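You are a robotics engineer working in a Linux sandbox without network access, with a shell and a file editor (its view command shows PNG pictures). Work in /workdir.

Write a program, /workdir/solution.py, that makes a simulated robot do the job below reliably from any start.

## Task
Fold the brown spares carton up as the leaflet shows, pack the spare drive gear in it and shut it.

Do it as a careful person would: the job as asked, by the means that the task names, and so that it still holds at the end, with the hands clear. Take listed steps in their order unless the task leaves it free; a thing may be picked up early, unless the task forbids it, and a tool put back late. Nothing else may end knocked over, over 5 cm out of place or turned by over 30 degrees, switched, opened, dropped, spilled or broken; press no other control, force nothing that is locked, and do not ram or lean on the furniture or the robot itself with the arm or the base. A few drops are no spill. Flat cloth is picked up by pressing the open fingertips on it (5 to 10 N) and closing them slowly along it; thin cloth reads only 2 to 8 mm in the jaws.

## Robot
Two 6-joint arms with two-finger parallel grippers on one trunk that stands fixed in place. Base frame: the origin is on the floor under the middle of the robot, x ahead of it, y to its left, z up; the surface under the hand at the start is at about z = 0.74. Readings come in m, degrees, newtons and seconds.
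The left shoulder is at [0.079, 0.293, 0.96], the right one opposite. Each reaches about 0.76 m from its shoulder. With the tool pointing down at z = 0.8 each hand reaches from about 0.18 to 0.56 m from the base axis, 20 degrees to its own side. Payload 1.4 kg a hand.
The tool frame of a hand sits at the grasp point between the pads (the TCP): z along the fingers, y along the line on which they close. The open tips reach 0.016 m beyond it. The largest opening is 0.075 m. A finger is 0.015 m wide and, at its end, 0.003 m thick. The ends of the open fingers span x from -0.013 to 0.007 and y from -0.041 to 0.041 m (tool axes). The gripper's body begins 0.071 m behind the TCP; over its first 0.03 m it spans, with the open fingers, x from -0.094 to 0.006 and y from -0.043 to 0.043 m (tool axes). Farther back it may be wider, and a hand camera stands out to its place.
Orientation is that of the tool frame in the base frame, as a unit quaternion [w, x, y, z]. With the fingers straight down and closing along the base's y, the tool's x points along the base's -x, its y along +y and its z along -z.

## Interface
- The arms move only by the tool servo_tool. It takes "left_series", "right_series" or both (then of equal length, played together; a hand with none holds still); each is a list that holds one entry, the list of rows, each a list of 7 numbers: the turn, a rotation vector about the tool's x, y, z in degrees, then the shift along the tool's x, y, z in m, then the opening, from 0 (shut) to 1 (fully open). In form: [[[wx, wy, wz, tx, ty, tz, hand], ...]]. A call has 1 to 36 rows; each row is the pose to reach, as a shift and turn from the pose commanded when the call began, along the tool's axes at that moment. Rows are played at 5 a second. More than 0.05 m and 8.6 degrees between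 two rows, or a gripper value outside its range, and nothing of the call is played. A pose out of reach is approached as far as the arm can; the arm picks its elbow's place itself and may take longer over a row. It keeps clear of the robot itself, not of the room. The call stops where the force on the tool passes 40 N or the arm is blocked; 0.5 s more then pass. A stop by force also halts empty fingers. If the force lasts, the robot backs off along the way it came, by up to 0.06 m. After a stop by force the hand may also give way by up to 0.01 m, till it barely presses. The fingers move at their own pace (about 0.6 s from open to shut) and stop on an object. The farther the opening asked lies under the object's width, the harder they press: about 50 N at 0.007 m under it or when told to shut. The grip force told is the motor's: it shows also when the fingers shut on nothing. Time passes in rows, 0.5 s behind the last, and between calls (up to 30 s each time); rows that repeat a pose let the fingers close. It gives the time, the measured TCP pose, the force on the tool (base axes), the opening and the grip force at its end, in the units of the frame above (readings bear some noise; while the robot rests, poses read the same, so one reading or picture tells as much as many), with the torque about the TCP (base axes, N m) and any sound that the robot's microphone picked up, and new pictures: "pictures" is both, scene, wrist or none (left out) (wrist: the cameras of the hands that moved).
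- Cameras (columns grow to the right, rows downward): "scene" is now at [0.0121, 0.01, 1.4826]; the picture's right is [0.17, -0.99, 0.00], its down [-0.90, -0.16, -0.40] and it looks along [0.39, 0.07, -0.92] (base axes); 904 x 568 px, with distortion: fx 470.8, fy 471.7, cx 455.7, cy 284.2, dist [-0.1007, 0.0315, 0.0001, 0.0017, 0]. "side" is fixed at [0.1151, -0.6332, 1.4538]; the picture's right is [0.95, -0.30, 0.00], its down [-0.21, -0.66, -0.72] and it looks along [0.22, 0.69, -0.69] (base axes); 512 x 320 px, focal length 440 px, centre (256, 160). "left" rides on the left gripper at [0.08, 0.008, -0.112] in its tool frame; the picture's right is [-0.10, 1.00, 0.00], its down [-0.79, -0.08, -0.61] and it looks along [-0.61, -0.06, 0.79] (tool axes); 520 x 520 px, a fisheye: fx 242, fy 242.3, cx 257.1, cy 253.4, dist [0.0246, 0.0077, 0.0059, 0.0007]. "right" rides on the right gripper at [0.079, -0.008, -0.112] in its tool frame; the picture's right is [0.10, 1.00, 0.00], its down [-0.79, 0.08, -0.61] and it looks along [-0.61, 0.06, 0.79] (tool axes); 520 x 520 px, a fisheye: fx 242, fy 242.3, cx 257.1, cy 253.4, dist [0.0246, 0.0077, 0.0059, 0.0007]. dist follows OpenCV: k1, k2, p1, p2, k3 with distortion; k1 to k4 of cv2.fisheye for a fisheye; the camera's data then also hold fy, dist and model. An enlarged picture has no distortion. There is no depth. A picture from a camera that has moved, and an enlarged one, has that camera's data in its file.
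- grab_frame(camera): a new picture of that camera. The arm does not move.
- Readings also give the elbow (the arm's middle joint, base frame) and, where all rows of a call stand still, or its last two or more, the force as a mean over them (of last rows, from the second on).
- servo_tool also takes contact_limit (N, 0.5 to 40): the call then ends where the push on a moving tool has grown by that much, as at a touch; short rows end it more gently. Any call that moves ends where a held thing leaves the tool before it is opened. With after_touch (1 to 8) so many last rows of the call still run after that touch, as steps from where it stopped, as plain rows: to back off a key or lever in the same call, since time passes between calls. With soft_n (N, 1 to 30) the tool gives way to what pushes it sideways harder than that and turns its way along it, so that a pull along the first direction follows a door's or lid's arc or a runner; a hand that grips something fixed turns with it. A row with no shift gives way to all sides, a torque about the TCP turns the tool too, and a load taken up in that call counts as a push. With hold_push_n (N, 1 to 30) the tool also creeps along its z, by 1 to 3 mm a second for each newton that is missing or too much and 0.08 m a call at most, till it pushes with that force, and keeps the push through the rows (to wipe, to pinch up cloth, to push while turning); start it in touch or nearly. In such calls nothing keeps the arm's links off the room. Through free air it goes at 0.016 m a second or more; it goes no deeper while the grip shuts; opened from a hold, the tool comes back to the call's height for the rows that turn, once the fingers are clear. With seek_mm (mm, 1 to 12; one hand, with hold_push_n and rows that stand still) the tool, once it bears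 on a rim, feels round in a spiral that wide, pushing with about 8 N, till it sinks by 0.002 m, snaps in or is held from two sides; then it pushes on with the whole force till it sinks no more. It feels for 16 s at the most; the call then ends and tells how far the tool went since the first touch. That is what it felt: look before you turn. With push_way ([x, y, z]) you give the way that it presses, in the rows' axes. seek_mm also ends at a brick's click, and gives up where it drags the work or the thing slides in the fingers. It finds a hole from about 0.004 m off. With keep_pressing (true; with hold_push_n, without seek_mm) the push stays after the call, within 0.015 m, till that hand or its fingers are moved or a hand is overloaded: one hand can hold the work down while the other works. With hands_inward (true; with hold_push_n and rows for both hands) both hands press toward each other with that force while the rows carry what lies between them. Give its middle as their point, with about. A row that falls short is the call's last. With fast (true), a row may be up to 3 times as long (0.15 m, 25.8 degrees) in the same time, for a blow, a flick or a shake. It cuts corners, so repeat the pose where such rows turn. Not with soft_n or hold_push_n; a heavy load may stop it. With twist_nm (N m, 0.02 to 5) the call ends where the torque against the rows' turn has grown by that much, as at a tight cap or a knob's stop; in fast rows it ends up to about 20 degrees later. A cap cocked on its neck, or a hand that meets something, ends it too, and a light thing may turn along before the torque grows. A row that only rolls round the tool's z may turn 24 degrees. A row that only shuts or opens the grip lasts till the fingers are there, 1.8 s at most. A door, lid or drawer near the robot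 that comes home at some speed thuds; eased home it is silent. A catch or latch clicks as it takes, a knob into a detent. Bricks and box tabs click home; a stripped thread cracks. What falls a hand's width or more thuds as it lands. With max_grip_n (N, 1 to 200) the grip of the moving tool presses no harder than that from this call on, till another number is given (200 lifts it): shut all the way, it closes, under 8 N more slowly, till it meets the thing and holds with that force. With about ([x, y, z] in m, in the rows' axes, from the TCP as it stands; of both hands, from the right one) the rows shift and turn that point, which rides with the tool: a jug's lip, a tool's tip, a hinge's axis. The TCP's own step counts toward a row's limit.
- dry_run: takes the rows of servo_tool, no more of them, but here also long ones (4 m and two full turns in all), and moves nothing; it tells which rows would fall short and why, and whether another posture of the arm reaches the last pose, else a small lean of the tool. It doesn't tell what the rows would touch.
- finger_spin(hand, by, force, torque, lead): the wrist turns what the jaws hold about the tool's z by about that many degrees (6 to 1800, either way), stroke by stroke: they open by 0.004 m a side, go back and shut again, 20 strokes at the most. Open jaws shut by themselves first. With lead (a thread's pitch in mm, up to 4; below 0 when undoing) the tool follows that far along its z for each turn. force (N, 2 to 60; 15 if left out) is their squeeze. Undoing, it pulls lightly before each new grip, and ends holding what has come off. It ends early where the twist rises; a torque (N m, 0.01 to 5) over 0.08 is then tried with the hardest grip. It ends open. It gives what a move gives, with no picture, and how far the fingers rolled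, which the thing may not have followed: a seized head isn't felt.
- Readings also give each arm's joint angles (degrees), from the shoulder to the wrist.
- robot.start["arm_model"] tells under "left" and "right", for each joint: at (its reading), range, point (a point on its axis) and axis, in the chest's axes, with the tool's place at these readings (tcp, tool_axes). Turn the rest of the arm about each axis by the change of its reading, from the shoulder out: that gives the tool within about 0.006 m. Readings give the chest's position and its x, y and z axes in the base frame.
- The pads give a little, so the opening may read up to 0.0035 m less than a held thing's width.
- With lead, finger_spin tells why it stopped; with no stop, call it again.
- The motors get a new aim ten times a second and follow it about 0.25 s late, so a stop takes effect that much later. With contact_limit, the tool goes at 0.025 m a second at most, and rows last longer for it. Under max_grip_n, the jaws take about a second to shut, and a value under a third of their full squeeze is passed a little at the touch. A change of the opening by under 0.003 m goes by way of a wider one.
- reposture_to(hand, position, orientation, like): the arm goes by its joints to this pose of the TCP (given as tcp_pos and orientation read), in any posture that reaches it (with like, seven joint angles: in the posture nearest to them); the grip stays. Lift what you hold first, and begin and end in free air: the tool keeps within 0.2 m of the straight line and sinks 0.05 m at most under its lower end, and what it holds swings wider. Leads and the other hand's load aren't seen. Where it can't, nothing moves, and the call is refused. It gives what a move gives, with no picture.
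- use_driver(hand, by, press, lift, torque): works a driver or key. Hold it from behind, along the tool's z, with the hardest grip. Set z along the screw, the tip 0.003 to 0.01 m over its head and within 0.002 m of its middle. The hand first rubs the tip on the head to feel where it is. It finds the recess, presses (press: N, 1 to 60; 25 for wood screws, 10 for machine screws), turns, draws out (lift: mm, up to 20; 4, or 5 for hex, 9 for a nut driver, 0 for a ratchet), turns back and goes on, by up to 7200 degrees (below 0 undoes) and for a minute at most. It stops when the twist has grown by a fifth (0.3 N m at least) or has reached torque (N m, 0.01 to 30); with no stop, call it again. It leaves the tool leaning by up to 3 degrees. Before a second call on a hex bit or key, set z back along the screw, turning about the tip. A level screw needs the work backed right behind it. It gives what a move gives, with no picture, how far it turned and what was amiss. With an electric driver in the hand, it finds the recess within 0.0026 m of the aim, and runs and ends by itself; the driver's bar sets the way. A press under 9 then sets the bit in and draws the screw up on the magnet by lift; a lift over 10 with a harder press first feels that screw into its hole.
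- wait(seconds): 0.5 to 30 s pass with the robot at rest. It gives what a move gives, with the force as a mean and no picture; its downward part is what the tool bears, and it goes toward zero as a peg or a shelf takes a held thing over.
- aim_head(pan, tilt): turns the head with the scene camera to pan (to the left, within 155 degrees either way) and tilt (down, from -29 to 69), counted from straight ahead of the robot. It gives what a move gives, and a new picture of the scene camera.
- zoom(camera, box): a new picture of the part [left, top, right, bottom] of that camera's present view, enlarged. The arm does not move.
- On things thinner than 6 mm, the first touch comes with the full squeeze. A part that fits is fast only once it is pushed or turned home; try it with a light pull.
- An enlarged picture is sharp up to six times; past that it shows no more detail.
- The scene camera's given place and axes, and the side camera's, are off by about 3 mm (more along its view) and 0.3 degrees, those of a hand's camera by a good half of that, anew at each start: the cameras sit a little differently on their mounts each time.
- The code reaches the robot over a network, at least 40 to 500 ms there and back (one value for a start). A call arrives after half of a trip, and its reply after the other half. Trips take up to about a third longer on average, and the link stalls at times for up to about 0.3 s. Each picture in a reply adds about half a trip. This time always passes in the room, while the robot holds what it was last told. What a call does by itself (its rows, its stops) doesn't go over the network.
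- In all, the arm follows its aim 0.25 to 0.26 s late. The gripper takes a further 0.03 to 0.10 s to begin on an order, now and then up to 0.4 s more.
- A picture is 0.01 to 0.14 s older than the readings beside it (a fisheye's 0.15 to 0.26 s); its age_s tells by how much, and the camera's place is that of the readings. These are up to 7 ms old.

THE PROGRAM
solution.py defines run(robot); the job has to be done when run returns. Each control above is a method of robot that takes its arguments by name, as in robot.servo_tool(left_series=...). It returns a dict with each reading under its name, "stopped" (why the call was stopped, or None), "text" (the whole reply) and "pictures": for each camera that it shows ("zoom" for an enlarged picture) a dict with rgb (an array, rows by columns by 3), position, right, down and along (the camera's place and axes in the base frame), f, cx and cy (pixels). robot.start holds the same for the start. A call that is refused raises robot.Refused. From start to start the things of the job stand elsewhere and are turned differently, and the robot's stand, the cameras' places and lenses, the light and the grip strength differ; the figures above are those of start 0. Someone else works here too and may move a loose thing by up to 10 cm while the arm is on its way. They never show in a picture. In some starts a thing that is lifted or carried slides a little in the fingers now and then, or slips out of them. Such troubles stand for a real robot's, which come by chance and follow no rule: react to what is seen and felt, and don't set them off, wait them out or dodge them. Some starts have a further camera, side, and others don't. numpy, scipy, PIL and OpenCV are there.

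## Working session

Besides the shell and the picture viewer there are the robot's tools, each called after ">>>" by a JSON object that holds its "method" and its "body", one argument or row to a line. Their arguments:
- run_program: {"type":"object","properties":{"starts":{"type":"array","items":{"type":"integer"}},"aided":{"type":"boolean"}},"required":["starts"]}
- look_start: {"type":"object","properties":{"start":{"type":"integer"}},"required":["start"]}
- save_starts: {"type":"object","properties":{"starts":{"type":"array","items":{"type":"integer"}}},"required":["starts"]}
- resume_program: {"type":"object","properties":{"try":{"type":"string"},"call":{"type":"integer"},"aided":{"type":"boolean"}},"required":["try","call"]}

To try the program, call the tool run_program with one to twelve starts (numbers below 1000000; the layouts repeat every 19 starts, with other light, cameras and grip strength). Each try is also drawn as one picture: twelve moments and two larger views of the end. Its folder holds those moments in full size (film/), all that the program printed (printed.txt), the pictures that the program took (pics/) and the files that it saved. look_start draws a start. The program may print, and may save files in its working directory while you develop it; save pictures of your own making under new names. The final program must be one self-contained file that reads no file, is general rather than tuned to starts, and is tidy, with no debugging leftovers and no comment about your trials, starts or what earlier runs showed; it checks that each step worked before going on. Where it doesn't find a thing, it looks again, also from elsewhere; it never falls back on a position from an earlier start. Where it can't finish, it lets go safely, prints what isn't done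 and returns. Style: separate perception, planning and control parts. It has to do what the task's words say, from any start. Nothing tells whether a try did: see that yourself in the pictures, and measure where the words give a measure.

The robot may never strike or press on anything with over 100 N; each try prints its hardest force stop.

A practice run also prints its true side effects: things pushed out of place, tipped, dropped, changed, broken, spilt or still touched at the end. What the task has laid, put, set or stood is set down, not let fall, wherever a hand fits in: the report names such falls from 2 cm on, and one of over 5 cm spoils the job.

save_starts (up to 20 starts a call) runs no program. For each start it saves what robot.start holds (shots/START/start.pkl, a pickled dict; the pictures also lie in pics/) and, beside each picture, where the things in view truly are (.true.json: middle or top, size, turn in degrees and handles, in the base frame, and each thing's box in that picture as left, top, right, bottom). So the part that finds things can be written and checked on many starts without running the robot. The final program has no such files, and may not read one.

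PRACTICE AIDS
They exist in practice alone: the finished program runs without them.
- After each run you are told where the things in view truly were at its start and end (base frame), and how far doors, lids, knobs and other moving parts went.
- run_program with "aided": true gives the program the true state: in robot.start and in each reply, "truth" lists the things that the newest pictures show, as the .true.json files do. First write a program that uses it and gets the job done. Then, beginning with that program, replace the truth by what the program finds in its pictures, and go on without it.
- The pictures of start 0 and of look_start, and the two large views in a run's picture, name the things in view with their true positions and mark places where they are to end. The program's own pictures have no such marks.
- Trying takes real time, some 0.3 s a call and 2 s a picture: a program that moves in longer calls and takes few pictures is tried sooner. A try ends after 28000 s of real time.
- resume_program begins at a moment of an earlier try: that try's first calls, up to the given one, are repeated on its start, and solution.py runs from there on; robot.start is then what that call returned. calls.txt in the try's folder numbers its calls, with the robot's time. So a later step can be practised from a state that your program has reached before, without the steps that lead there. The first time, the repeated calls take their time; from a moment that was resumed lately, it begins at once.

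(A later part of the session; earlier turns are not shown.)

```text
truly, at the end (base frame, m): brown spares carton middle [0.338, 0.022, 0.741], turned -179.0 degrees; spare drive gear middle [0.343, 0.018, 0.762], turned -172.0 degrees; brown spares carton inside top [0.338, 0.02, 0.743], turned -179.0 degrees; brown spares carton wall top middle [0.337, 0.08, 0.796], turned to 91.5 degrees (shut 90.0, open 0.0); brown spares carton right front ear middle [0.29, 0.079, 0.769], turned to 89.6 degrees (shut 90.0, open 0.0); brown spares carton front wall middle [0.337, 0.084, 0.769], turned to 89.5 degrees (shut 90.0, open 0.0); brown spares carton inner wall middle [0.337, 0.077, 0.769], turned to 88.9 degrees (shut 90.0, open 0.0); brown spares carton lid flap middle [0.337, 0.073, 0.773], turned to 86.1 degrees (shut 90.0, open 0.0); brown spares carton left front ear middle [0.384, 0.081, 0.769], turned to 89.6 degrees (shut 90.0, open 0.0); brown spares carton right back ear middle [0.292, -0.038, 0.769], turned to 89.5 degrees (shut 90.0, open 0.0); brown spares carton back wall middle [0.339, -0.041, 0.769], turned to 87.7 degrees (shut 90.0, open 0.0); brown spares carton left back ear middle [0.387, -0.036, 0.769], turned to 89.5 degrees (shut 90.0, open 0.0); brown spares carton right side middle [0.261, 0.02, 0.769], turned to 89.4 degrees (shut 90.0, open 0.0); brown spares carton right lid wing middle [0.266, 0.016, 0.776], turned to 89.2 degrees (shut 90.0, open 0.0); brown spares carton lid middle [0.338, 0.015, 0.796], turned to 92.5 degrees (shut 90.0, open 0.0)
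truly, parts that move: brown spares carton lid turns from 90 (shut) to 0 (open) degrees: -0 at the start, -0.2 to 92.5 on the way, 92.5 at the end; brown spares carton back wall turns from 90 (shut) to 0 (open) degrees: -0 at the start, -2.5 to 90.4 on the way, 87.7 at the end; brown spares carton right lid wing turns from 90 (shut) to 0 (open) degrees: 0 at the start, -0.7 to 151.2 on the way, 89.2 at the end; brown spares carton left lid wing turns from 90 (shut) to 0 (open) degrees: 0 at the start, 0 to 149.5 on the way, 88.3 at the end; brown spares carton lid flap turns from 90 (shut) to 0 (open) degrees: -0 at the start, -34.5 to 117 on the way, 86.1 at the end; brown spares carton right back ear turns from 90 (shut) to 0 (open) degrees: 0 at the start, -12.3 to 145.6 on the way, 89.5 at the end; brown spares carton left back ear turns from 90 (shut) to 0 (open) degrees: 0 at the start, -12.3 to 144.9 on the way, 89.5 at the end; brown spares carton right side turns from 90 (shut) to 0 (open) degrees: -0 at the start, -0 to 140.7 on the way, 89.4 at the end
The carton is folded, the gear is packed and the lid is shut.

start 1013: the program ran to its end; ended at 974 s after 411 calls; force stops 1, the hardest at 40 N; side effects: none; picture: runs/056_start1013/film.png
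truly, at the start (base frame, m): brown spares carton middle [0.318, -0.17, 0.741], turned -164.0 degrees; spare drive gear middle [0.334, 0.087, 0.759], turned 73.0 degrees; brown spares carton inside top [0.318, -0.171, 0.743], turned -164.0 degrees; brown spares carton back wall middle [0.343, -0.255, 0.741], turned to -0.0 degrees (shut 90.0, open 0.0); brown spares carton lid middle [0.366, -0.336, 0.741], turned to -0.0 degrees (shut 90.0, open 0.0); brown spares carton right back ear middle [0.242, -0.283, 0.741], turned to 0.0 degrees (shut 90.0, open 0.0); brown spares carton right lid wing middle [0.279, -0.364, 0.741], turned to 0.0 degrees (shut 90.0, open 0.0); brown spares carton inner wall middle [0.276, -0.025, 0.741], turned to -0.0 degrees (shut 90.0, open 0.0); brown spares carton right side middle [0.218, -0.199, 0.741], turned to -0.0 degrees (shut 90.0, open 0.0); brown spares carton lid flap middle [0.388, -0.412, 0.741], turned to -0.0 degrees (shut 90.0, open 0.0); brown spares carton wall top middle [0.284, -0.054, 0.741], turned to -0.0 degrees (shut 90.0, open 0.0); brown spares carton left lid wing middle [0.455, -0.313, 0.741], turned to 0.0 degrees (shut 90.0, open 0.0); brown spares carton left back ear middle [0.442, -0.225, 0.741], turned to 0.0 degrees (shut 90.0, open 0.0); brown spares carton left front ear middle [0.393, -0.056, 0.741], turned to -0.0 degrees (shut 90.0, open 0.0); brown spares carton front wall middle [0.293, -0.084, 0.741], turned to -0.0 degrees (shut 90.0, open 0.0); brown spares carton left side middle [0.418, -0.14, 0.741], turned to -0.0 degrees (shut 90.0, open 0.0)
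truly, at the end (base frame, m): brown spares carton middle [0.344, 0.015, 0.741], turned 180.0 degrees; spare drive gear middle [0.345, 0.012, 0.762], turned 109.0 degrees; brown spares carton inside top [0.344, 0.013, 0.743], turned 180.0 degrees; brown spares carton wall top middle [0.344, 0.073, 0.796], turned to 90.8 degrees (shut 90.0, open 0.0); brown spares carton right front ear middle [0.296, 0.073, 0.769], turned to 89.6 degrees (shut 90.0, open 0.0); brown spares carton front wall middle [0.344, 0.077, 0.769], turned to 89.5 degrees (shut 90.0, open 0.0); brown spares carton inner wall middle [0.344, 0.07, 0.769], turned to 89.7 degrees (shut 90.0, open 0.0); brown spares carton lid flap middle [0.344, 0.065, 0.773], turned to 86.2 degrees (shut 90.0, open 0.0); brown spares carton left front ear middle [0.391, 0.073, 0.769], turned to 89.6 degrees (shut 90.0, open 0.0); brown spares carton right back ear middle [0.296, -0.044, 0.769], turned to 89.5 degrees (shut 90.0, open 0.0); brown spares carton back wall middle [0.344, -0.048, 0.769], turned to 87.7 degrees (shut 90.0, open 0.0); pinion shaft middle [0.385, 0.817, 0.78], turned -90.0 degrees; brown spares carton right side middle [0.267, 0.015, 0.769], turned to 89.3 degrees (shut 90.0, open 0.0); brown spares carton right lid wing middle [0.271, 0.01, 0.776], turned to 89.1 degrees (shut 90.0, open 0.0); brown spares carton lid middle [0.344, 0.008, 0.796], turned to 92.4 degrees (shut 90.0, open 0.0); brown spares carton left back ear middle [0.391, -0.044, 0.769], turned to 89.5 degrees (shut 90.0, open 0.0)
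truly, parts that move: brown spares carton back wall turns from 90 (shut) to 0 (open) degrees: -0 at the start, -1.7 to 90.4 on the way, 87.7 at the end; brown spares carton lid turns from 90 (shut) to 0 (open) degrees: -0 at the start, -0.4 to 92.4 on the way, 92.4 at the end; brown spares carton right back ear turns from 90 (shut) to 0 (open) degrees: 0 at the start, -18.8 to 145 on the way, 89.5 at the end; brown spares carton right lid wing turns from 90 (shut) to 0 (open) degrees: 0 at the start, -0.4 to 151 on the way, 89.1 at the end; brown spares carton inner wall turns from 90 (shut) to 0 (open) degrees: -0 at the start, -0 to 127.2 on the way, 89.7 at the end; brown spares carton right side turns from 90 (shut) to 0 (open) degrees: -0 at the start, -0 to 143.1 on the way, 89.3 at the end; brown spares carton lid flap turns from 90 (shut) to 0 (open) degrees: -0 at the start, -34.8 to 113.4 on the way, 86.2 at the end; brown spares carton wall top turns from 90 (shut) to 0 (open) degrees: -0 at the start, -0.7 to 90.8 on the way, 90.8 at the end
The carton is folded, the gear is packed and the lid is shut.

start 1016: the program ran to its end; ended at 890 s after 348 calls; force stops 0; side effects: none; picture: runs/056_start1016/film.png
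truly, at the start (base frame, m): brown spares carton middle [0.338, -0.097, 0.741], turned -171.0 degrees; spare drive gear middle [0.392, 0.14, 0.759], turned -127.0 degrees; brown spares carton inside top [0.338, -0.099, 0.743], turned -171.0 degrees; brown spares carton back wall middle [0.352, -0.185, 0.741], turned to -0.0 degrees (shut 90.0, open 0.0); brown spares carton lid middle [0.365, -0.268, 0.741], turned to -0.0 degrees (shut 90.0, open 0.0); brown spares carton right back ear middle [0.249, -0.2, 0.741], turned to 0.0 degrees (shut 90.0, open 0.0); brown spares carton right lid wing middle [0.275, -0.285, 0.741], turned to 0.0 degrees (shut 90.0, open 0.0); brown spares carton left lid wing middle [0.457, -0.256, 0.741], turned to 0.0 degrees (shut 90.0, open 0.0); brown spares carton left back ear middle [0.454, -0.167, 0.741], turned to 0.0 degrees (shut 90.0, open 0.0); brown spares carton lid flap middle [0.378, -0.346, 0.741], turned to -0.0 degrees (shut 90.0, open 0.0); brown spares carton right side middle [0.235, -0.114, 0.741], turned to -0.0 degrees (shut 90.0, open 0.0); brown spares carton left side middle [0.44, -0.08, 0.741], turned to -0.0 degrees (shut 90.0, open 0.0); brown spares carton front wall middle [0.323, -0.009, 0.741], turned to -0.0 degrees (shut 90.0, open 0.0); brown spares carton right front ear middle [0.221, -0.027, 0.741], turned to -0.0 degrees (shut 90.0, open 0.0); brown spares carton wall top middle [0.318, 0.022, 0.741], turned to -0.0 degrees (shut 90.0, open 0.0); brown spares carton left front ear middle [0.426, 0.006, 0.741], turned to -0.0 degrees (shut 90.0, open 0.0)
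truly, at the end (base frame, m): brown spares carton middle [0.345, 0.024, 0.741], turned -179.0 degrees; spare drive gear middle [0.349, 0.019, 0.762], turned -102.0 degrees; brown spares carton inside top [0.345, 0.022, 0.743], turned -179.0 degrees; brown spares carton wall top middle [0.344, 0.082, 0.796], turned to 91.0 degrees (shut 90.0, open 0.0); brown spares carton right front ear middle [0.297, 0.081, 0.769], turned to 89.6 degrees (shut 90.0, open 0.0); brown spares carton front wall middle [0.344, 0.086, 0.769], turned to 89.5 degrees (shut 90.0, open 0.0); brown spares carton inner wall middle [0.344, 0.079, 0.769], turned to 89.4 degrees (shut 90.0, open 0.0); brown spares carton lid flap middle [0.344, 0.074, 0.773], turned to 86.2 degrees (shut 90.0, open 0.0); brown spares carton left front ear middle [0.391, 0.083, 0.769], turned to 89.6 degrees (shut 90.0, open 0.0); brown spares carton right back ear middle [0.299, -0.036, 0.769], turned to 89.5 degrees (shut 90.0, open 0.0); brown spares carton back wall middle [0.346, -0.039, 0.769], turned to 87.7 degrees (shut 90.0, open 0.0); brown spares carton right side middle [0.268, 0.022, 0.769], turned to 89.3 degrees (shut 90.0, open 0.0); brown spares carton left back ear middle [0.393, -0.034, 0.769], turned to 89.5 degrees (shut 90.0, open 0.0); brown spares carton right lid wing middle [0.273, 0.018, 0.776], turned to 88.9 degrees (shut 90.0, open 0.0); brown spares carton lid middle [0.345, 0.017, 0.796], turned to 92.4 degrees (shut 90.0, open 0.0)
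truly, parts that move: brown spares carton back wall turns from 90 (shut) to 0 (open) degrees: -0 at the start, -2.1 to 90.4 on the way, 87.7 at the end; brown spares carton lid turns from 90 (shut) to 0 (open) degrees: -0 at the start, -3.8 to 92.4 on the way, 92.4 at the end; brown spares carton right back ear turns from 90 (shut) to 0 (open) degrees: 0 at the start, -20 to 145.7 on the way, 89.5 at the end; brown spares carton right lid wing turns from 90 (shut) to 0 (open) degrees: 0 at the start, -0.2 to 151 on the way, 88.9 at the end; brown spares carton left lid wing turns from 90 (shut) to 0 (open) degrees: 0 at the start, 0 to 149.3 on the way, 88.1 at the end; brown spares carton left back ear turns from 90 (shut) to 0 (open) degrees: 0 at the start, -13.1 to 144.8 on the way, 89.5 at the end; brown spares carton lid flap turns from 90 (shut) to 0 (open) degrees: -0 at the start, -35.2 to 119.1 on the way, 86.2 at the end; brown spares carton right side turns from 90 (shut) to 0 (open) degrees: -0 at the start, -0 to 143.5 on the way, 89.3 at the end
The carton is folded, the gear is packed and the lid is shut.

start 1018: the program ran to its end; ended at 898 s after 352 calls; force stops 1, the hardest at 40 N; side effects: none; picture: runs/056_start1018/film.png
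truly, at the start (base frame, m): brown spares carton middle [0.333, -0.169, 0.741], turned -174.0 degrees; spare drive gear middle [0.332, 0.069, 0.759], turned 55.0 degrees; brown spares carton inside top [0.333, -0.171, 0.743], turned -174.0 degrees; brown spares carton inner wall middle [0.317, -0.019, 0.741], turned to -0.0 degrees (shut 90.0, open 0.0); brown spares carton wall top middle [0.32, -0.05, 0.741], turned to -0.0 degrees (shut 90.0, open 0.0); brown spares carton front wall middle [0.324, -0.08, 0.741], turned to -0.0 degrees (shut 90.0, open 0.0); brown spares carton right front ear middle [0.22, -0.093, 0.741], turned to -0.0 degrees (shut 90.0, open 0.0); brown spares carton back wall middle [0.342, -0.258, 0.741], turned to -0.0 degrees (shut 90.0, open 0.0); brown spares carton right back ear middle [0.238, -0.267, 0.741], turned to 0.0 degrees (shut 90.0, open 0.0); brown spares carton left front ear middle [0.427, -0.071, 0.741], turned to -0.0 degrees (shut 90.0, open 0.0); brown spares carton lid middle [0.35, -0.342, 0.741], turned to -0.0 degrees (shut 90.0, open 0.0); brown spares carton right side middle [0.229, -0.18, 0.741], turned to -0.0 degrees (shut 90.0, open 0.0); brown spares carton right lid wing middle [0.259, -0.354, 0.741], turned to 0.0 degrees (shut 90.0, open 0.0); brown spares carton left back ear middle [0.445, -0.246, 0.741], turned to 0.0 degrees (shut 90.0, open 0.0); brown spares carton left side middle [0.436, -0.159, 0.741], turned to -0.0 degrees (shut 90.0, open 0.0); brown spares carton left lid wing middle [0.442, -0.335, 0.741], turned to 0.0 degrees (shut 90.0, open 0.0)
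truly, at the end (base frame, m): brown spares carton middle [0.335, 0.021, 0.741], turned -179.0 degrees; spare drive gear middle [0.338, 0.015, 0.762], turned 94.0 degrees; brown spares carton inside top [0.335, 0.019, 0.743], turned -179.0 degrees; brown spares carton wall top middle [0.334, 0.079, 0.797], turned to 88.8 degrees (shut 90.0, open 0.0); brown spares carton right front ear middle [0.287, 0.078, 0.769], turned to 89.6 degrees (shut 90.0, open 0.0); brown spares carton front wall middle [0.334, 0.082, 0.769], turned to 89.5 degrees (shut 90.0, open 0.0); brown spares carton inner wall middle [0.334, 0.075, 0.769], turned to 90.6 degrees (shut 90.0, open 0.0); brown spares carton lid flap middle [0.334, 0.071, 0.767], turned to 84.1 degrees (shut 90.0, open 0.0); brown spares carton left front ear middle [0.381, 0.08, 0.769], turned to 89.6 degrees (shut 90.0, open 0.0); brown spares carton right back ear middle [0.289, -0.039, 0.769], turned to 89.5 degrees (shut 90.0, open 0.0); brown spares carton back wall middle [0.336, -0.042, 0.769], turned to 87.9 degrees (shut 90.0, open 0.0); carton leaflet middle [0.666, -0.294, 0.873], turned -107.0 degrees; brown spares carton left back ear middle [0.383, -0.037, 0.769], turned to 89.5 degrees (shut 90.0, open 0.0); brown spares carton right side middle [0.258, 0.019, 0.769], turned to 89.9 degrees (shut 90.0, open 0.0); brown spares carton right lid wing middle [0.263, 0.014, 0.773], turned to 88.9 degrees (shut 90.0, open 0.0); brown spares carton lid middle [0.335, 0.014, 0.793], turned to 95.5 degrees (shut 90.0, open 0.0)
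truly, parts that move: brown spares carton inner wall turns from 90 (shut) to 0 (open) degrees: -0 at the start, -0 to 121.7 on the way, 90.6 at the end; brown spares carton wall top turns from 90 (shut) to 0 (open) degrees: -0 at the start, -1.2 to 91.8 on the way, 88.8 at the end; brown spares carton front wall turns from 90 (shut) to 0 (open) degrees: -0 at the start, -2 to 90.5 on the way, 89.5 at the end; brown spares carton right front ear turns from 90 (shut) to 0 (open) degrees: -0 at the start, -14.2 to 144.8 on the way, 89.6 at the end; brown spares carton back wall turns from 90 (shut) to 0 (open) degrees: -0 at the start, -2.1 to 90.4 on the way, 87.9 at the end; brown spares carton right back ear turns from 90 (shut) to 0 (open) degrees: 0 at the start, -14.2 to 145.6 on the way, 89.5 at the end; brown spares carton left front ear turns from 90 (shut) to 0 (open) degrees: -0 at the start, -7.2 to 145.6 on the way, 89.6 at the end; brown spares carton lid turns from 90 (shut) to 0 (open) degrees: -0 at the start, -2.5 to 95.5 on the way, 95.5 at the end
The carton is folded, the gear is packed and the lid is shut.

start 1019: the program ran to its end; ended at 980 s after 365 calls; force stops 1, the hardest at 40 N; side effects: none; picture: runs/056_start1019/film.png
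truly, at the start (base frame, m): brown spares carton middle [0.431, -0.055, 0.741], turned 166.0 degrees; spare drive gear middle [0.366, 0.231, 0.759], turned -118.0 degrees; brown spares carton inside top [0.431, -0.056, 0.743], turned 166.0 degrees; brown spares carton right side middle [0.33, -0.03, 0.741], turned to -0.0 degrees (shut 90.0, open 0.0); brown spares carton right back ear middle [0.309, -0.115, 0.741], turned to 0.0 degrees (shut 90.0, open 0.0); brown spares carton back wall middle [0.41, -0.141, 0.741], turned to -0.0 degrees (shut 90.0, open 0.0); brown spares carton right front ear middle [0.351, 0.055, 0.741], turned to -0.0 degrees (shut 90.0, open 0.0); brown spares carton right lid wing middle [0.3, -0.204, 0.741], turned to 0.0 degrees (shut 90.0, open 0.0); brown spares carton lid middle [0.39, -0.223, 0.741], turned to -0.0 degrees (shut 90.0, open 0.0); brown spares carton front wall middle [0.452, 0.032, 0.741], turned to -0.0 degrees (shut 90.0, open 0.0); brown spares carton wall top middle [0.459, 0.062, 0.741], turned to -0.0 degrees (shut 90.0, open 0.0); brown spares carton left side middle [0.532, -0.079, 0.741], turned to -0.0 degrees (shut 90.0, open 0.0); brown spares carton left back ear middle [0.511, -0.164, 0.741], turned to 0.0 degrees (shut 90.0, open 0.0); brown spares carton inner wall middle [0.467, 0.092, 0.741], turned to -0.0 degrees (shut 90.0, open 0.0); brown spares carton left lid wing middle [0.479, -0.247, 0.741], turned to 0.0 degrees (shut 90.0, open 0.0); brown spares carton lid flap middle [0.371, -0.3, 0.741], turned to -0.0 degrees (shut 90.0, open 0.0)
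truly, at the end (base frame, m): brown spares carton middle [0.345, 0.021, 0.741], turned -180.0 degrees; spare drive gear middle [0.349, 0.017, 0.762], turned -107.0 degrees; brown spares carton inside top [0.345, 0.019, 0.743], turned -180.0 degrees; brown spares carton wall top middle [0.345, 0.079, 0.796], turned to 90.4 degrees (shut 90.0, open 0.0); brown spares carton right front ear middle [0.297, 0.079, 0.769], turned to 89.6 degrees (shut 90.0, open 0.0); brown spares carton front wall middle [0.345, 0.083, 0.769], turned to 89.5 degrees (shut 90.0, open 0.0); brown spares carton inner wall middle [0.345, 0.076, 0.769], turned to 90.1 degrees (shut 90.0, open 0.0); brown spares carton lid flap middle [0.345, 0.072, 0.773], turned to 86.2 degrees (shut 90.0, open 0.0); brown spares carton left front ear middle [0.392, 0.08, 0.769], turned to 89.6 degrees (shut 90.0, open 0.0); brown spares carton right back ear middle [0.298, -0.038, 0.769], turned to 89.5 degrees (shut 90.0, open 0.0); brown spares carton back wall middle [0.346, -0.042, 0.769], turned to 87.7 degrees (shut 90.0, open 0.0); brown spares carton right side middle [0.268, 0.02, 0.769], turned to 89.3 degrees (shut 90.0, open 0.0); brown spares carton right lid wing middle [0.273, 0.016, 0.776], turned to 89.4 degrees (shut 90.0, open 0.0); brown spares carton lid middle [0.345, 0.014, 0.796], turned to 92.4 degrees (shut 90.0, open 0.0); brown spares carton left back ear middle [0.393, -0.037, 0.769], turned to 89.5 degrees (shut 90.0, open 0.0)
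truly, parts that move: brown spares carton right side turns from 90 (shut) to 0 (open) degrees: -0 at the start, -0 to 143.2 on the way, 89.3 at the end; brown spares carton right back ear turns from 90 (shut) to 0 (open) degrees: 0 at the start, -19.1 to 145.7 on the way, 89.5 at the end; brown spares carton back wall turns from 90 (shut) to 0 (open) degrees: -0 at the start, -1.2 to 90.4 on the way, 87.7 at the end; brown spares carton right front ear turns from 90 (shut) to 0 (open) degrees: -0 at the start, -19.1 to 145 on the way, 89.6 at the end; brown spares carton right lid wing turns from 90 (shut) to 0 (open) degrees: 0 at the start, 0 to 151.3 on the way, 89.4 at the end; brown spares carton lid turns from 90 (shut) to 0 (open) degrees: -0 at the start, -0.1 to 92.4 on the way, 92.4 at the end; brown spares carton front wall turns from 90 (shut) to 0 (open) degrees: -0 at the start, -1.4 to 90.6 on the way, 89.5 at the end; brown spares carton wall top turns from 90 (shut) to 0 (open) degrees: -0 at the start, -1 to 90.4 on the way, 90.4 at the end
The carton is folded, the gear is packed and the lid is shut.

start 1020: the program ran to its end; ended at 902 s after 342 calls; force stops 0; side effects: none; picture: runs/056_start1020/film.png
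truly, at the start (base frame, m): brown spares carton middle [0.319, -0.048, 0.741], turned -177.0 degrees; spare drive gear middle [0.301, 0.349, 0.759], turned 88.0 degrees; brown spares carton inside top [0.319, -0.05, 0.743], turned -177.0 degrees; brown spares carton inner wall middle [0.311, 0.102, 0.741], turned to -0.0 degrees (shut 90.0, open 0.0); brown spares carton right side middle [0.215, -0.054, 0.741], turned to -0.0 degrees (shut 90.0, open 0.0); brown spares carton front wall middle [0.314, 0.041, 0.741], turned to -0.0 degrees (shut 90.0, open 0.0); brown spares carton back wall middle [0.323, -0.137, 0.741], turned to -0.0 degrees (shut 90.0, open 0.0); brown spares carton right front ear middle [0.211, 0.034, 0.741], turned to -0.0 degrees (shut 90.0, open 0.0); brown spares carton right back ear middle [0.22, -0.141, 0.741], turned to 0.0 degrees (shut 90.0, open 0.0); brown spares carton wall top middle [0.313, 0.072, 0.741], turned to -0.0 degrees (shut 90.0, open 0.0); brown spares carton left side middle [0.423, -0.043, 0.741], turned to -0.0 degrees (shut 90.0, open 0.0); brown spares carton left front ear middle [0.418, 0.045, 0.741], turned to -0.0 degrees (shut 90.0, open 0.0); brown spares carton left back ear middle [0.427, -0.13, 0.741], turned to 0.0 degrees (shut 90.0, open 0.0); brown spares carton lid middle [0.328, -0.221, 0.741], turned to -0.0 degrees (shut 90.0, open 0.0); brown spares carton right lid wing middle [0.236, -0.229, 0.741], turned to 0.0 degrees (shut 90.0, open 0.0); brown spares carton left lid wing middle [0.42, -0.219, 0.741], turned to 0.0 degrees (shut 90.0, open 0.0)
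truly, at the end (base frame, m): brown spares carton middle [0.351, 0.021, 0.741], turned -180.0 degrees; spare drive gear middle [0.355, 0.018, 0.762], turned 73.0 degrees; brown spares carton inside top [0.351, 0.019, 0.743], turned -180.0 degrees; brown spares carton wall top middle [0.351, 0.079, 0.796], turned to 91.4 degrees (shut 90.0, open 0.0); brown spares carton right front ear middle [0.303, 0.079, 0.769], turned to 89.6 degrees (shut 90.0, open 0.0); brown spares carton front wall middle [0.351, 0.083, 0.769], turned to 89.5 degrees (shut 90.0, open 0.0); brown spares carton inner wall middle [0.351, 0.076, 0.769], turned to 89.0 degrees (shut 90.0, open 0.0); brown spares carton lid flap middle [0.351, 0.072, 0.773], turned to 86.2 degrees (shut 90.0, open 0.0); brown spares carton left front ear middle [0.398, 0.08, 0.769], turned to 89.6 degrees (shut 90.0, open 0.0); notepad middle [0.635, -0.52, 0.744], turned -86.0 degrees; brown spares carton right back ear middle [0.304, -0.038, 0.769], turned to 89.5 degrees (shut 90.0, open 0.0); brown spares carton back wall middle [0.352, -0.042, 0.769], turned to 87.7 degrees (shut 90.0, open 0.0); brown spares carton right side middle [0.274, 0.02, 0.769], turned to 89.3 degrees (shut 90.0, open 0.0); brown spares carton right lid wing middle [0.279, 0.016, 0.776], turned to 88.9 degrees (shut 90.0, open 0.0); brown spares carton lid middle [0.351, 0.014, 0.796], turned to 92.4 degrees (shut 90.0, open 0.0); brown spares carton left back ear middle [0.399, -0.037, 0.769], turned to 89.5 degrees (shut 90.0, open 0.0)
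truly, parts that move: brown spares carton inner wall turns from 90 (shut) to 0 (open) degrees: -0 at the start, -0 to 123.5 on the way, 89 at the end; brown spares carton right side turns from 90 (shut) to 0 (open) degrees: -0 at the start, -0 to 142 on the way, 89.3 at the end; brown spares carton front wall turns from 90 (shut) to 0 (open) degrees: -0 at the start, -1.4 to 90.5 on the way, 89.5 at the end; brown spares carton back wall turns from 90 (shut) to 0 (open) degrees: -0 at the start, -1 to 90.5 on the way, 87.7 at the end; brown spares carton right front ear turns from 90 (shut) to 0 (open) degrees: -0 at the start, -15.1 to 145 on the way, 89.6 at the end; brown spares carton right back ear turns from 90 (shut) to 0 (open) degrees: 0 at the start, -15 to 145.8 on the way, 89.5 at the end; brown spares carton wall top turns from 90 (shut) to 0 (open) degrees: -0 at the start, -0.5 to 91.4 on the way, 91.4 at the end; brown spares carton left side turns from 90 (shut) to 0 (open) degrees: -0 at the start, -0 to 139.2 on the way, 89.3 at the end
The carton is folded, the gear is packed and the lid is shut.

start 1021: the program ran to its end; ended at 895 s after 347 calls; force stops 0; side effects: none; picture: runs/056_start1021/film.png
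truly, at the start (base frame, m): brown spares carton middle [0.383, -0.09, 0.741], turned -141.0 degrees; spare drive gear middle [0.518, 0.102, 0.759], turned 59.0 degrees; brown spares carton inside top [0.384, -0.091, 0.743], turned -141.0 degrees; brown spares carton right side middle [0.302, -0.156, 0.741], turned to -0.0 degrees (shut 90.0, open 0.0); brown spares carton right front ear middle [0.247, -0.088, 0.741], turned to -0.0 degrees (shut 90.0, open 0.0); brown spares carton right back ear middle [0.358, -0.223, 0.741], turned to 0.0 degrees (shut 90.0, open 0.0); brown spares carton front wall middle [0.326, -0.021, 0.741], turned to -0.0 degrees (shut 90.0, open 0.0); brown spares carton wall top middle [0.307, 0.003, 0.741], turned to -0.0 degrees (shut 90.0, open 0.0); brown spares carton inner wall middle [0.287, 0.027, 0.741], turned to -0.0 degrees (shut 90.0, open 0.0); brown spares carton back wall middle [0.44, -0.159, 0.741], turned to -0.0 degrees (shut 90.0, open 0.0); brown spares carton left front ear middle [0.408, 0.044, 0.741], turned to -0.0 degrees (shut 90.0, open 0.0); brown spares carton right lid wing middle [0.424, -0.284, 0.741], turned to 0.0 degrees (shut 90.0, open 0.0); brown spares carton left side middle [0.463, -0.024, 0.741], turned to -0.0 degrees (shut 90.0, open 0.0); brown spares carton lid middle [0.493, -0.224, 0.741], turned to -0.0 degrees (shut 90.0, open 0.0); brown spares carton left back ear middle [0.519, -0.091, 0.741], turned to 0.0 degrees (shut 90.0, open 0.0); brown spares carton left lid wing middle [0.566, -0.167, 0.741], turned to 0.0 degrees (shut 90.0, open 0.0)
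truly, at the end (base frame, m): brown spares carton middle [0.336, 0.016, 0.741], turned -180.0 degrees; spare drive gear middle [0.338, 0.01, 0.762], turned 22.0 degrees; brown spares carton inside top [0.336, 0.014, 0.743], turned -180.0 degrees; brown spares carton wall top middle [0.336, 0.074, 0.796], turned to 91.6 degrees (shut 90.0, open 0.0); brown spares carton right front ear middle [0.288, 0.074, 0.769], turned to 89.6 degrees (shut 90.0, open 0.0); brown spares carton front wall middle [0.336, 0.078, 0.769], turned to 89.5 degrees (shut 90.0, open 0.0); brown spares carton inner wall middle [0.336, 0.071, 0.769], turned to 88.8 degrees (shut 90.0, open 0.0); brown spares carton lid flap middle [0.336, 0.066, 0.773], turned to 86.1 degrees (shut 90.0, open 0.0); brown spares carton left front ear middle [0.383, 0.074, 0.769], turned to 89.6 degrees (shut 90.0, open 0.0); brown spares carton right back ear middle [0.289, -0.043, 0.769], turned to 89.5 degrees (shut 90.0, open 0.0); brown spares carton back wall middle [0.336, -0.047, 0.769], turned to 87.7 degrees (shut 90.0, open 0.0); brown spares carton left back ear middle [0.384, -0.042, 0.769], turned to 89.5 degrees (shut 90.0, open 0.0); brown spares carton right side middle [0.259, 0.015, 0.769], turned to 89.4 degrees (shut 90.0, open 0.0); brown spares carton right lid wing middle [0.264, 0.011, 0.776], turned to 89.0 degrees (shut 90.0, open 0.0); brown spares carton lid middle [0.336, 0.009, 0.796], turned to 92.5 degrees (shut 90.0, open 0.0)
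truly, parts that move: brown spares carton right side turns from 90 (shut) to 0 (open) degrees: -0 at the start, -0 to 142.6 on the way, 89.4 at the end; brown spares carton right front ear turns from 90 (shut) to 0 (open) degrees: -0 at the start, -17.4 to 145.4 on the way, 89.6 at the end; brown spares carton right back ear turns from 90 (shut) to 0 (open) degrees: 0 at the start, -17.4 to 145.7 on the way, 89.5 at the end; brown spares carton front wall turns from 90 (shut) to 0 (open) degrees: -0 at the start, -1.2 to 90.5 on the way, 89.5 at the end; brown spares carton wall top turns from 90 (shut) to 0 (open) degrees: -0 at the start, -0.4 to 91.6 on the way, 91.6 at the end; brown spares carton inner wall turns from 90 (shut) to 0 (open) degrees: -0 at the start, -0 to 123.9 on the way, 88.8 at the end; brown spares carton back wall turns from 90 (shut) to 0 (open) degrees: -0 at the start, -0.7 to 90.4 on the way, 87.7 at the end; brown spares carton left front ear turns from 90 (shut) to 0 (open) degrees: -0 at the start, -9.8 to 146 on the way, 89.6 at the end
The carton is folded, the gear is packed and the lid is shut.

start 1022: the program ran to its end; ended at 229 s after 128 calls; force stops 0; side effects: none; picture: runs/056_start1022/film.png
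truly, at the start (base frame, m): brown spares carton middle [0.251, -0.08, 0.741], turned 161.0 degrees; spare drive gear middle [0.507, 0.183, 0.759], turned -136.0 degrees; brown spares carton inside top [0.25, -0.082, 0.743], turned 161.0 degrees; brown spares carton left side middle [0.349, -0.114, 0.741], turned to -0.0 degrees (shut 90.0, open 0.0); brown spares carton left back ear middle [0.321, -0.197, 0.741], turned to 0.0 degrees (shut 90.0, open 0.0); brown spares carton left front ear middle [0.377, -0.031, 0.741], turned to -0.0 degrees (shut 90.0, open 0.0); brown spares carton back wall middle [0.222, -0.165, 0.741], turned to -0.0 degrees (shut 90.0, open 0.0); brown spares carton left lid wing middle [0.282, -0.277, 0.741], turned to 0.0 degrees (shut 90.0, open 0.0); brown spares carton front wall middle [0.279, 0.004, 0.741], turned to -0.0 degrees (shut 90.0, open 0.0); brown spares carton lid middle [0.195, -0.245, 0.741], turned to -0.0 degrees (shut 90.0, open 0.0); brown spares carton wall top middle [0.289, 0.033, 0.741], turned to -0.0 degrees (shut 90.0, open 0.0); brown spares carton inner wall middle [0.299, 0.062, 0.741], turned to -0.0 degrees (shut 90.0, open 0.0); brown spares carton right side middle [0.152, -0.047, 0.741], turned to -0.0 degrees (shut 90.0, open 0.0); brown spares carton right back ear middle [0.124, -0.13, 0.741], turned to 0.0 degrees (shut 90.0, open 0.0); carton leaflet middle [0.631, -0.299, 0.873], turned -110.0 degrees; brown spares carton lid flap middle [0.17, -0.32, 0.741], turned to -0.0 degrees (shut 90.0, open 0.0)
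truly, at the end (base frame, m): brown spares carton middle [0.251, -0.08, 0.741], turned 161.0 degrees; spare drive gear middle [0.507, 0.183, 0.759], turned -136.0 degrees; brown spares carton inside top [0.25, -0.082, 0.743], turned 161.0 degrees; brown spares carton lid flap middle [0.17, -0.32, 0.741], turned to -0.0 degrees (shut 90.0, open 0.0); brown spares carton left lid wing middle [0.282, -0.277, 0.741], turned to 0.0 degrees (shut 90.0, open 0.0); brown spares carton lid middle [0.195, -0.245, 0.741], turned to -0.0 degrees (shut 90.0, open 0.0); brown spares carton left back ear middle [0.321, -0.197, 0.741], turned to 0.0 degrees (shut 90.0, open 0.0); brown spares carton right lid wing middle [0.107, -0.218, 0.741], turned to 0.0 degrees (shut 90.0, open 0.0); brown spares carton back wall middle [0.222, -0.165, 0.741], turned to -0.0 degrees (shut 90.0, open 0.0); brown spares carton right back ear middle [0.124, -0.13, 0.741], turned to 0.0 degrees (shut 90.0, open 0.0); brown spares carton left side middle [0.349, -0.114, 0.741], turned to -0.0 degrees (shut 90.0, open 0.0); carton leaflet middle [0.631, -0.299, 0.873], turned -110.0 degrees; brown spares carton inner wall middle [0.299, 0.062, 0.741], turned to -0.0 degrees (shut 90.0, open 0.0); brown spares carton wall top middle [0.289, 0.033, 0.741], turned to -0.0 degrees (shut 90.0, open 0.0); brown spares carton right front ear middle [0.18, 0.036, 0.741], turned to -0.0 degrees (shut 90.0, open 0.0); brown spares carton right side middle [0.152, -0.047, 0.741], turned to -0.0 degrees (shut 90.0, open 0.0)
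truly, parts that move: brown spares carton left side turns from 90 (shut) to 0 (open) degrees: -0 at the start, -0 to -0 on the way, -0 at the end; brown spares carton left back ear turns from 90 (shut) to 0 (open) degrees: 0 at the start, 0 to 0 on the way, 0 at the end; brown spares carton left front ear turns from 90 (shut) to 0 (open) degrees: -0 at the start, -0 to -0 on the way, -0 at the end; brown spares carton back wall turns from 90 (shut) to 0 (open) degrees: -0 at the start, -0 to -0 on the way, -0 at the end; brown spares carton left lid wing turns from 90 (shut) to 0 (open) degrees: 0 at the start, 0 to 0 on the way, 0 at the end; brown spares carton front wall turns from 90 (shut) to 0 (open) degrees: -0 at the start, -0 to -0 on the way, -0 at the end; brown spares carton lid turns from 90 (shut) to 0 (open) degrees: -0 at the start, -0 to -0 on the way, -0 at the end; brown spares carton wall top turns from 90 (shut) to 0 (open) degrees: -0 at the start, -0 to -0 on the way, -0 at the end
Stopped: the carton does not slide into place. Not done: laying the blank ready, raising the far side, raising the near side, folding the front ears in, folding the back ears in, raising the front wall and rolling it over, raising the back wall, folding the wings in, folding the flap in, packing the gear, shutting the lid.

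start 1023: the program ran to its end; ended at 989 s after 381 calls; force stops 0; side effects: none; picture: runs/056_start1023/film.png
truly, at the start (base frame, m): brown spares carton middle [0.395, -0.248, 0.741], turned 28.0 degrees; spare drive gear middle [0.25, 0.044, 0.759], turned 21.0 degrees; brown spares carton inside top [0.394, -0.246, 0.743], turned 28.0 degrees; brown spares carton lid flap middle [0.275, -0.026, 0.741], turned to -0.0 degrees (shut 90.0, open 0.0); brown spares carton lid middle [0.312, -0.095, 0.741], turned to -0.0 degrees (shut 90.0, open 0.0); brown spares carton left lid wing middle [0.23, -0.137, 0.741], turned to 0.0 degrees (shut 90.0, open 0.0); brown spares carton right lid wing middle [0.392, -0.049, 0.741], turned to 0.0 degrees (shut 90.0, open 0.0); brown spares carton left side middle [0.303, -0.297, 0.741], turned to -0.0 degrees (shut 90.0, open 0.0); brown spares carton left front ear middle [0.345, -0.374, 0.741], turned to -0.0 degrees (shut 90.0, open 0.0); brown spares carton back wall middle [0.352, -0.169, 0.741], turned to -0.0 degrees (shut 90.0, open 0.0); brown spares carton left back ear middle [0.262, -0.22, 0.741], turned to 0.0 degrees (shut 90.0, open 0.0); brown spares carton front wall middle [0.437, -0.326, 0.741], turned to -0.0 degrees (shut 90.0, open 0.0); brown spares carton right back ear middle [0.445, -0.121, 0.741], turned to 0.0 degrees (shut 90.0, open 0.0); brown spares carton wall top middle [0.452, -0.353, 0.741], turned to -0.0 degrees (shut 90.0, open 0.0); brown spares carton inner wall middle [0.467, -0.38, 0.741], turned to -0.0 degrees (shut 90.0, open 0.0); brown spares carton right side middle [0.486, -0.198, 0.741], turned to -0.0 degrees (shut 90.0, open 0.0)
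truly, at the end (base frame, m): brown spares carton middle [0.332, -0.002, 0.741], turned 0.0 degrees; spare drive gear middle [0.337, 0.001, 0.762], turned 70.0 degrees; brown spares carton inside top [0.332, 0.0, 0.743], turned 0.0 degrees; brown spares carton wall top middle [0.332, -0.061, 0.797], turned to 88.0 degrees (shut 90.0, open 0.0); brown spares carton left front ear middle [0.285, -0.06, 0.769], turned to 89.6 degrees (shut 90.0, open 0.0); brown spares carton front wall middle [0.332, -0.064, 0.769], turned to 89.5 degrees (shut 90.0, open 0.0); brown spares carton inner wall middle [0.332, -0.057, 0.769], turned to 92.5 degrees (shut 90.0, open 0.0); brown spares carton left back ear middle [0.285, 0.056, 0.769], turned to 89.5 degrees (shut 90.0, open 0.0); brown spares carton lid flap middle [0.332, -0.053, 0.775], turned to 86.8 degrees (shut 90.0, open 0.0); brown spares carton back wall middle [0.332, 0.061, 0.769], turned to 87.6 degrees (shut 90.0, open 0.0); brown spares carton right front ear middle [0.38, -0.061, 0.769], turned to 89.6 degrees (shut 90.0, open 0.0); brown spares carton right back ear middle [0.38, 0.056, 0.769], turned to 89.5 degrees (shut 90.0, open 0.0)
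truly, parts that move: brown spares carton lid flap turns from 90 (shut) to 0 (open) degrees: -0 at the start, -32.6 to 111.5 on the way, 86.8 at the end; brown spares carton lid turns from 90 (shut) to 0 (open) degrees: -0 at the start, -0.3 to 92 on the way, 91.7 at the end; brown spares carton left lid wing turns from 90 (shut) to 0 (open) degrees: 0 at the start, 0 to 150.2 on the way, 88.7 at the end; brown spares carton right lid wing turns from 90 (shut) to 0 (open) degrees: 0 at the start, 0 to 150.2 on the way, 88.8 at the end; brown spares carton left side turns from 90 (shut) to 0 (open) degrees: -0 at the start, -0 to 141 on the way, 89.3 at the end; brown spares carton left front ear turns from 90 (shut) to 0 (open) degrees: -0 at the start, -13.1 to 146 on the way, 89.6 at the end; brown spares carton back wall turns from 90 (shut) to 0 (open) degrees: -0 at the start, -2.1 to 90.4 on the way, 87.6 at the end; brown spares carton left back ear turns from 90 (shut) to 0 (open) degrees: 0 at the start, -13 to 145.4 on the way, 89.5 at the end
The carton is folded, the gear is packed and the lid is shut.

start 1024: the program ran to its end; ended at 977 s after 392 calls; force stops 1, the hardest at 40 N; side effects: none; picture: runs/056_start1024/film.png
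truly, at the start (base frame, m): brown spares carton middle [0.334, -0.105, 0.741], turned -175.0 degrees; spare drive gear middle [0.37, 0.158, 0.759], turned 106.0 degrees; brown spares carton inside top [0.335, -0.107, 0.743], turned -175.0 degrees; brown spares carton back wall middle [0.343, -0.194, 0.741], turned to -0.0 degrees (shut 90.0, open 0.0); brown spares carton right back ear middle [0.239, -0.202, 0.741], turned to 0.0 degrees (shut 90.0, open 0.0); brown spares carton right side middle [0.231, -0.115, 0.741], turned to -0.0 degrees (shut 90.0, open 0.0); brown spares carton lid middle [0.35, -0.278, 0.741], turned to -0.0 degrees (shut 90.0, open 0.0); brown spares carton right lid wing middle [0.259, -0.289, 0.741], turned to 0.0 degrees (shut 90.0, open 0.0); brown spares carton front wall middle [0.326, -0.016, 0.741], turned to -0.0 degrees (shut 90.0, open 0.0); brown spares carton right front ear middle [0.223, -0.027, 0.741], turned to -0.0 degrees (shut 90.0, open 0.0); brown spares carton left back ear middle [0.446, -0.183, 0.741], turned to 0.0 degrees (shut 90.0, open 0.0); brown spares carton left side middle [0.438, -0.095, 0.741], turned to -0.0 degrees (shut 90.0, open 0.0); brown spares carton wall top middle [0.323, 0.015, 0.741], turned to -0.0 degrees (shut 90.0, open 0.0); brown spares carton left lid wing middle [0.442, -0.272, 0.741], turned to 0.0 degrees (shut 90.0, open 0.0); brown spares carton lid flap middle [0.358, -0.356, 0.741], turned to -0.0 degrees (shut 90.0, open 0.0); brown spares carton left front ear middle [0.43, -0.008, 0.741], turned to -0.0 degrees (shut 90.0, open 0.0)
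truly, at the end (base frame, m): brown spares carton middle [0.342, 0.02, 0.741], turned -179.0 degrees; spare drive gear middle [0.346, 0.012, 0.762], turned 128.0 degrees; brown spares carton inside top [0.342, 0.018, 0.743], turned -179.0 degrees; brown spares carton wall top middle [0.342, 0.078, 0.796], turned to 94.0 degrees (shut 90.0, open 0.0); brown spares carton right front ear middle [0.294, 0.078, 0.769], turned to 89.6 degrees (shut 90.0, open 0.0); brown spares carton front wall middle [0.342, 0.081, 0.769], turned to 89.5 degrees (shut 90.0, open 0.0); brown spares carton inner wall middle [0.342, 0.075, 0.769], turned to 86.4 degrees (shut 90.0, open 0.0); brown spares carton lid flap middle [0.342, 0.07, 0.77], turned to 84.7 degrees (shut 90.0, open 0.0); brown spares carton left front ear middle [0.389, 0.078, 0.769], turned to 89.6 degrees (shut 90.0, open 0.0); brown spares carton right back ear middle [0.295, -0.039, 0.769], turned to 89.5 degrees (shut 90.0, open 0.0); brown spares carton back wall middle [0.343, -0.043, 0.769], turned to 87.8 degrees (shut 90.0, open 0.0); brown spares carton right side middle [0.266, 0.019, 0.769], turned to 89.8 degrees (shut 90.0, open 0.0); brown spares carton left back ear middle [0.39, -0.038, 0.769], turned to 89.5 degrees (shut 90.0, open 0.0); brown spares carton right lid wing middle [0.27, 0.014, 0.775], turned to 88.6 degrees (shut 90.0, open 0.0); brown spares carton lid middle [0.342, 0.013, 0.795], turned to 93.8 degrees (shut 90.0, open 0.0); notepad middle [0.635, -0.62, 0.744], turned -86.0 degrees
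truly, parts that move: brown spares carton back wall turns from 90 (shut) to 0 (open) degrees: -0 at the start, -2.2 to 90.4 on the way, 87.8 at the end; brown spares carton right back ear turns from 90 (shut) to 0 (open) degrees: 0 at the start, -20.5 to 145.2 on the way, 89.5 at the end; brown spares carton right side turns from 90 (shut) to 0 (open) degrees: -0 at the start, -0 to 143.7 on the way, 89.8 at the end; brown spares carton lid turns from 90 (shut) to 0 (open) degrees: -0 at the start, -1.6 to 95.1 on the way, 93.8 at the end; brown spares carton right lid wing turns from 90 (shut) to 0 (open) degrees: 0 at the start, -0.2 to 150.8 on the way, 88.6 at the end; brown spares carton front wall turns from 90 (shut) to 0 (open) degrees: -0 at the start, -2.1 to 90.5 on the way, 89.5 at the end; brown spares carton right front ear turns from 90 (shut) to 0 (open) degrees: -0 at the start, -20.5 to 145.4 on the way, 89.6 at the end; brown spares carton left back ear turns from 90 (shut) to 0 (open) degrees: 0 at the start, -7.5 to 145 on the way, 89.5 at the end
The carton is folded, the gear is packed and the lid is shut.
```

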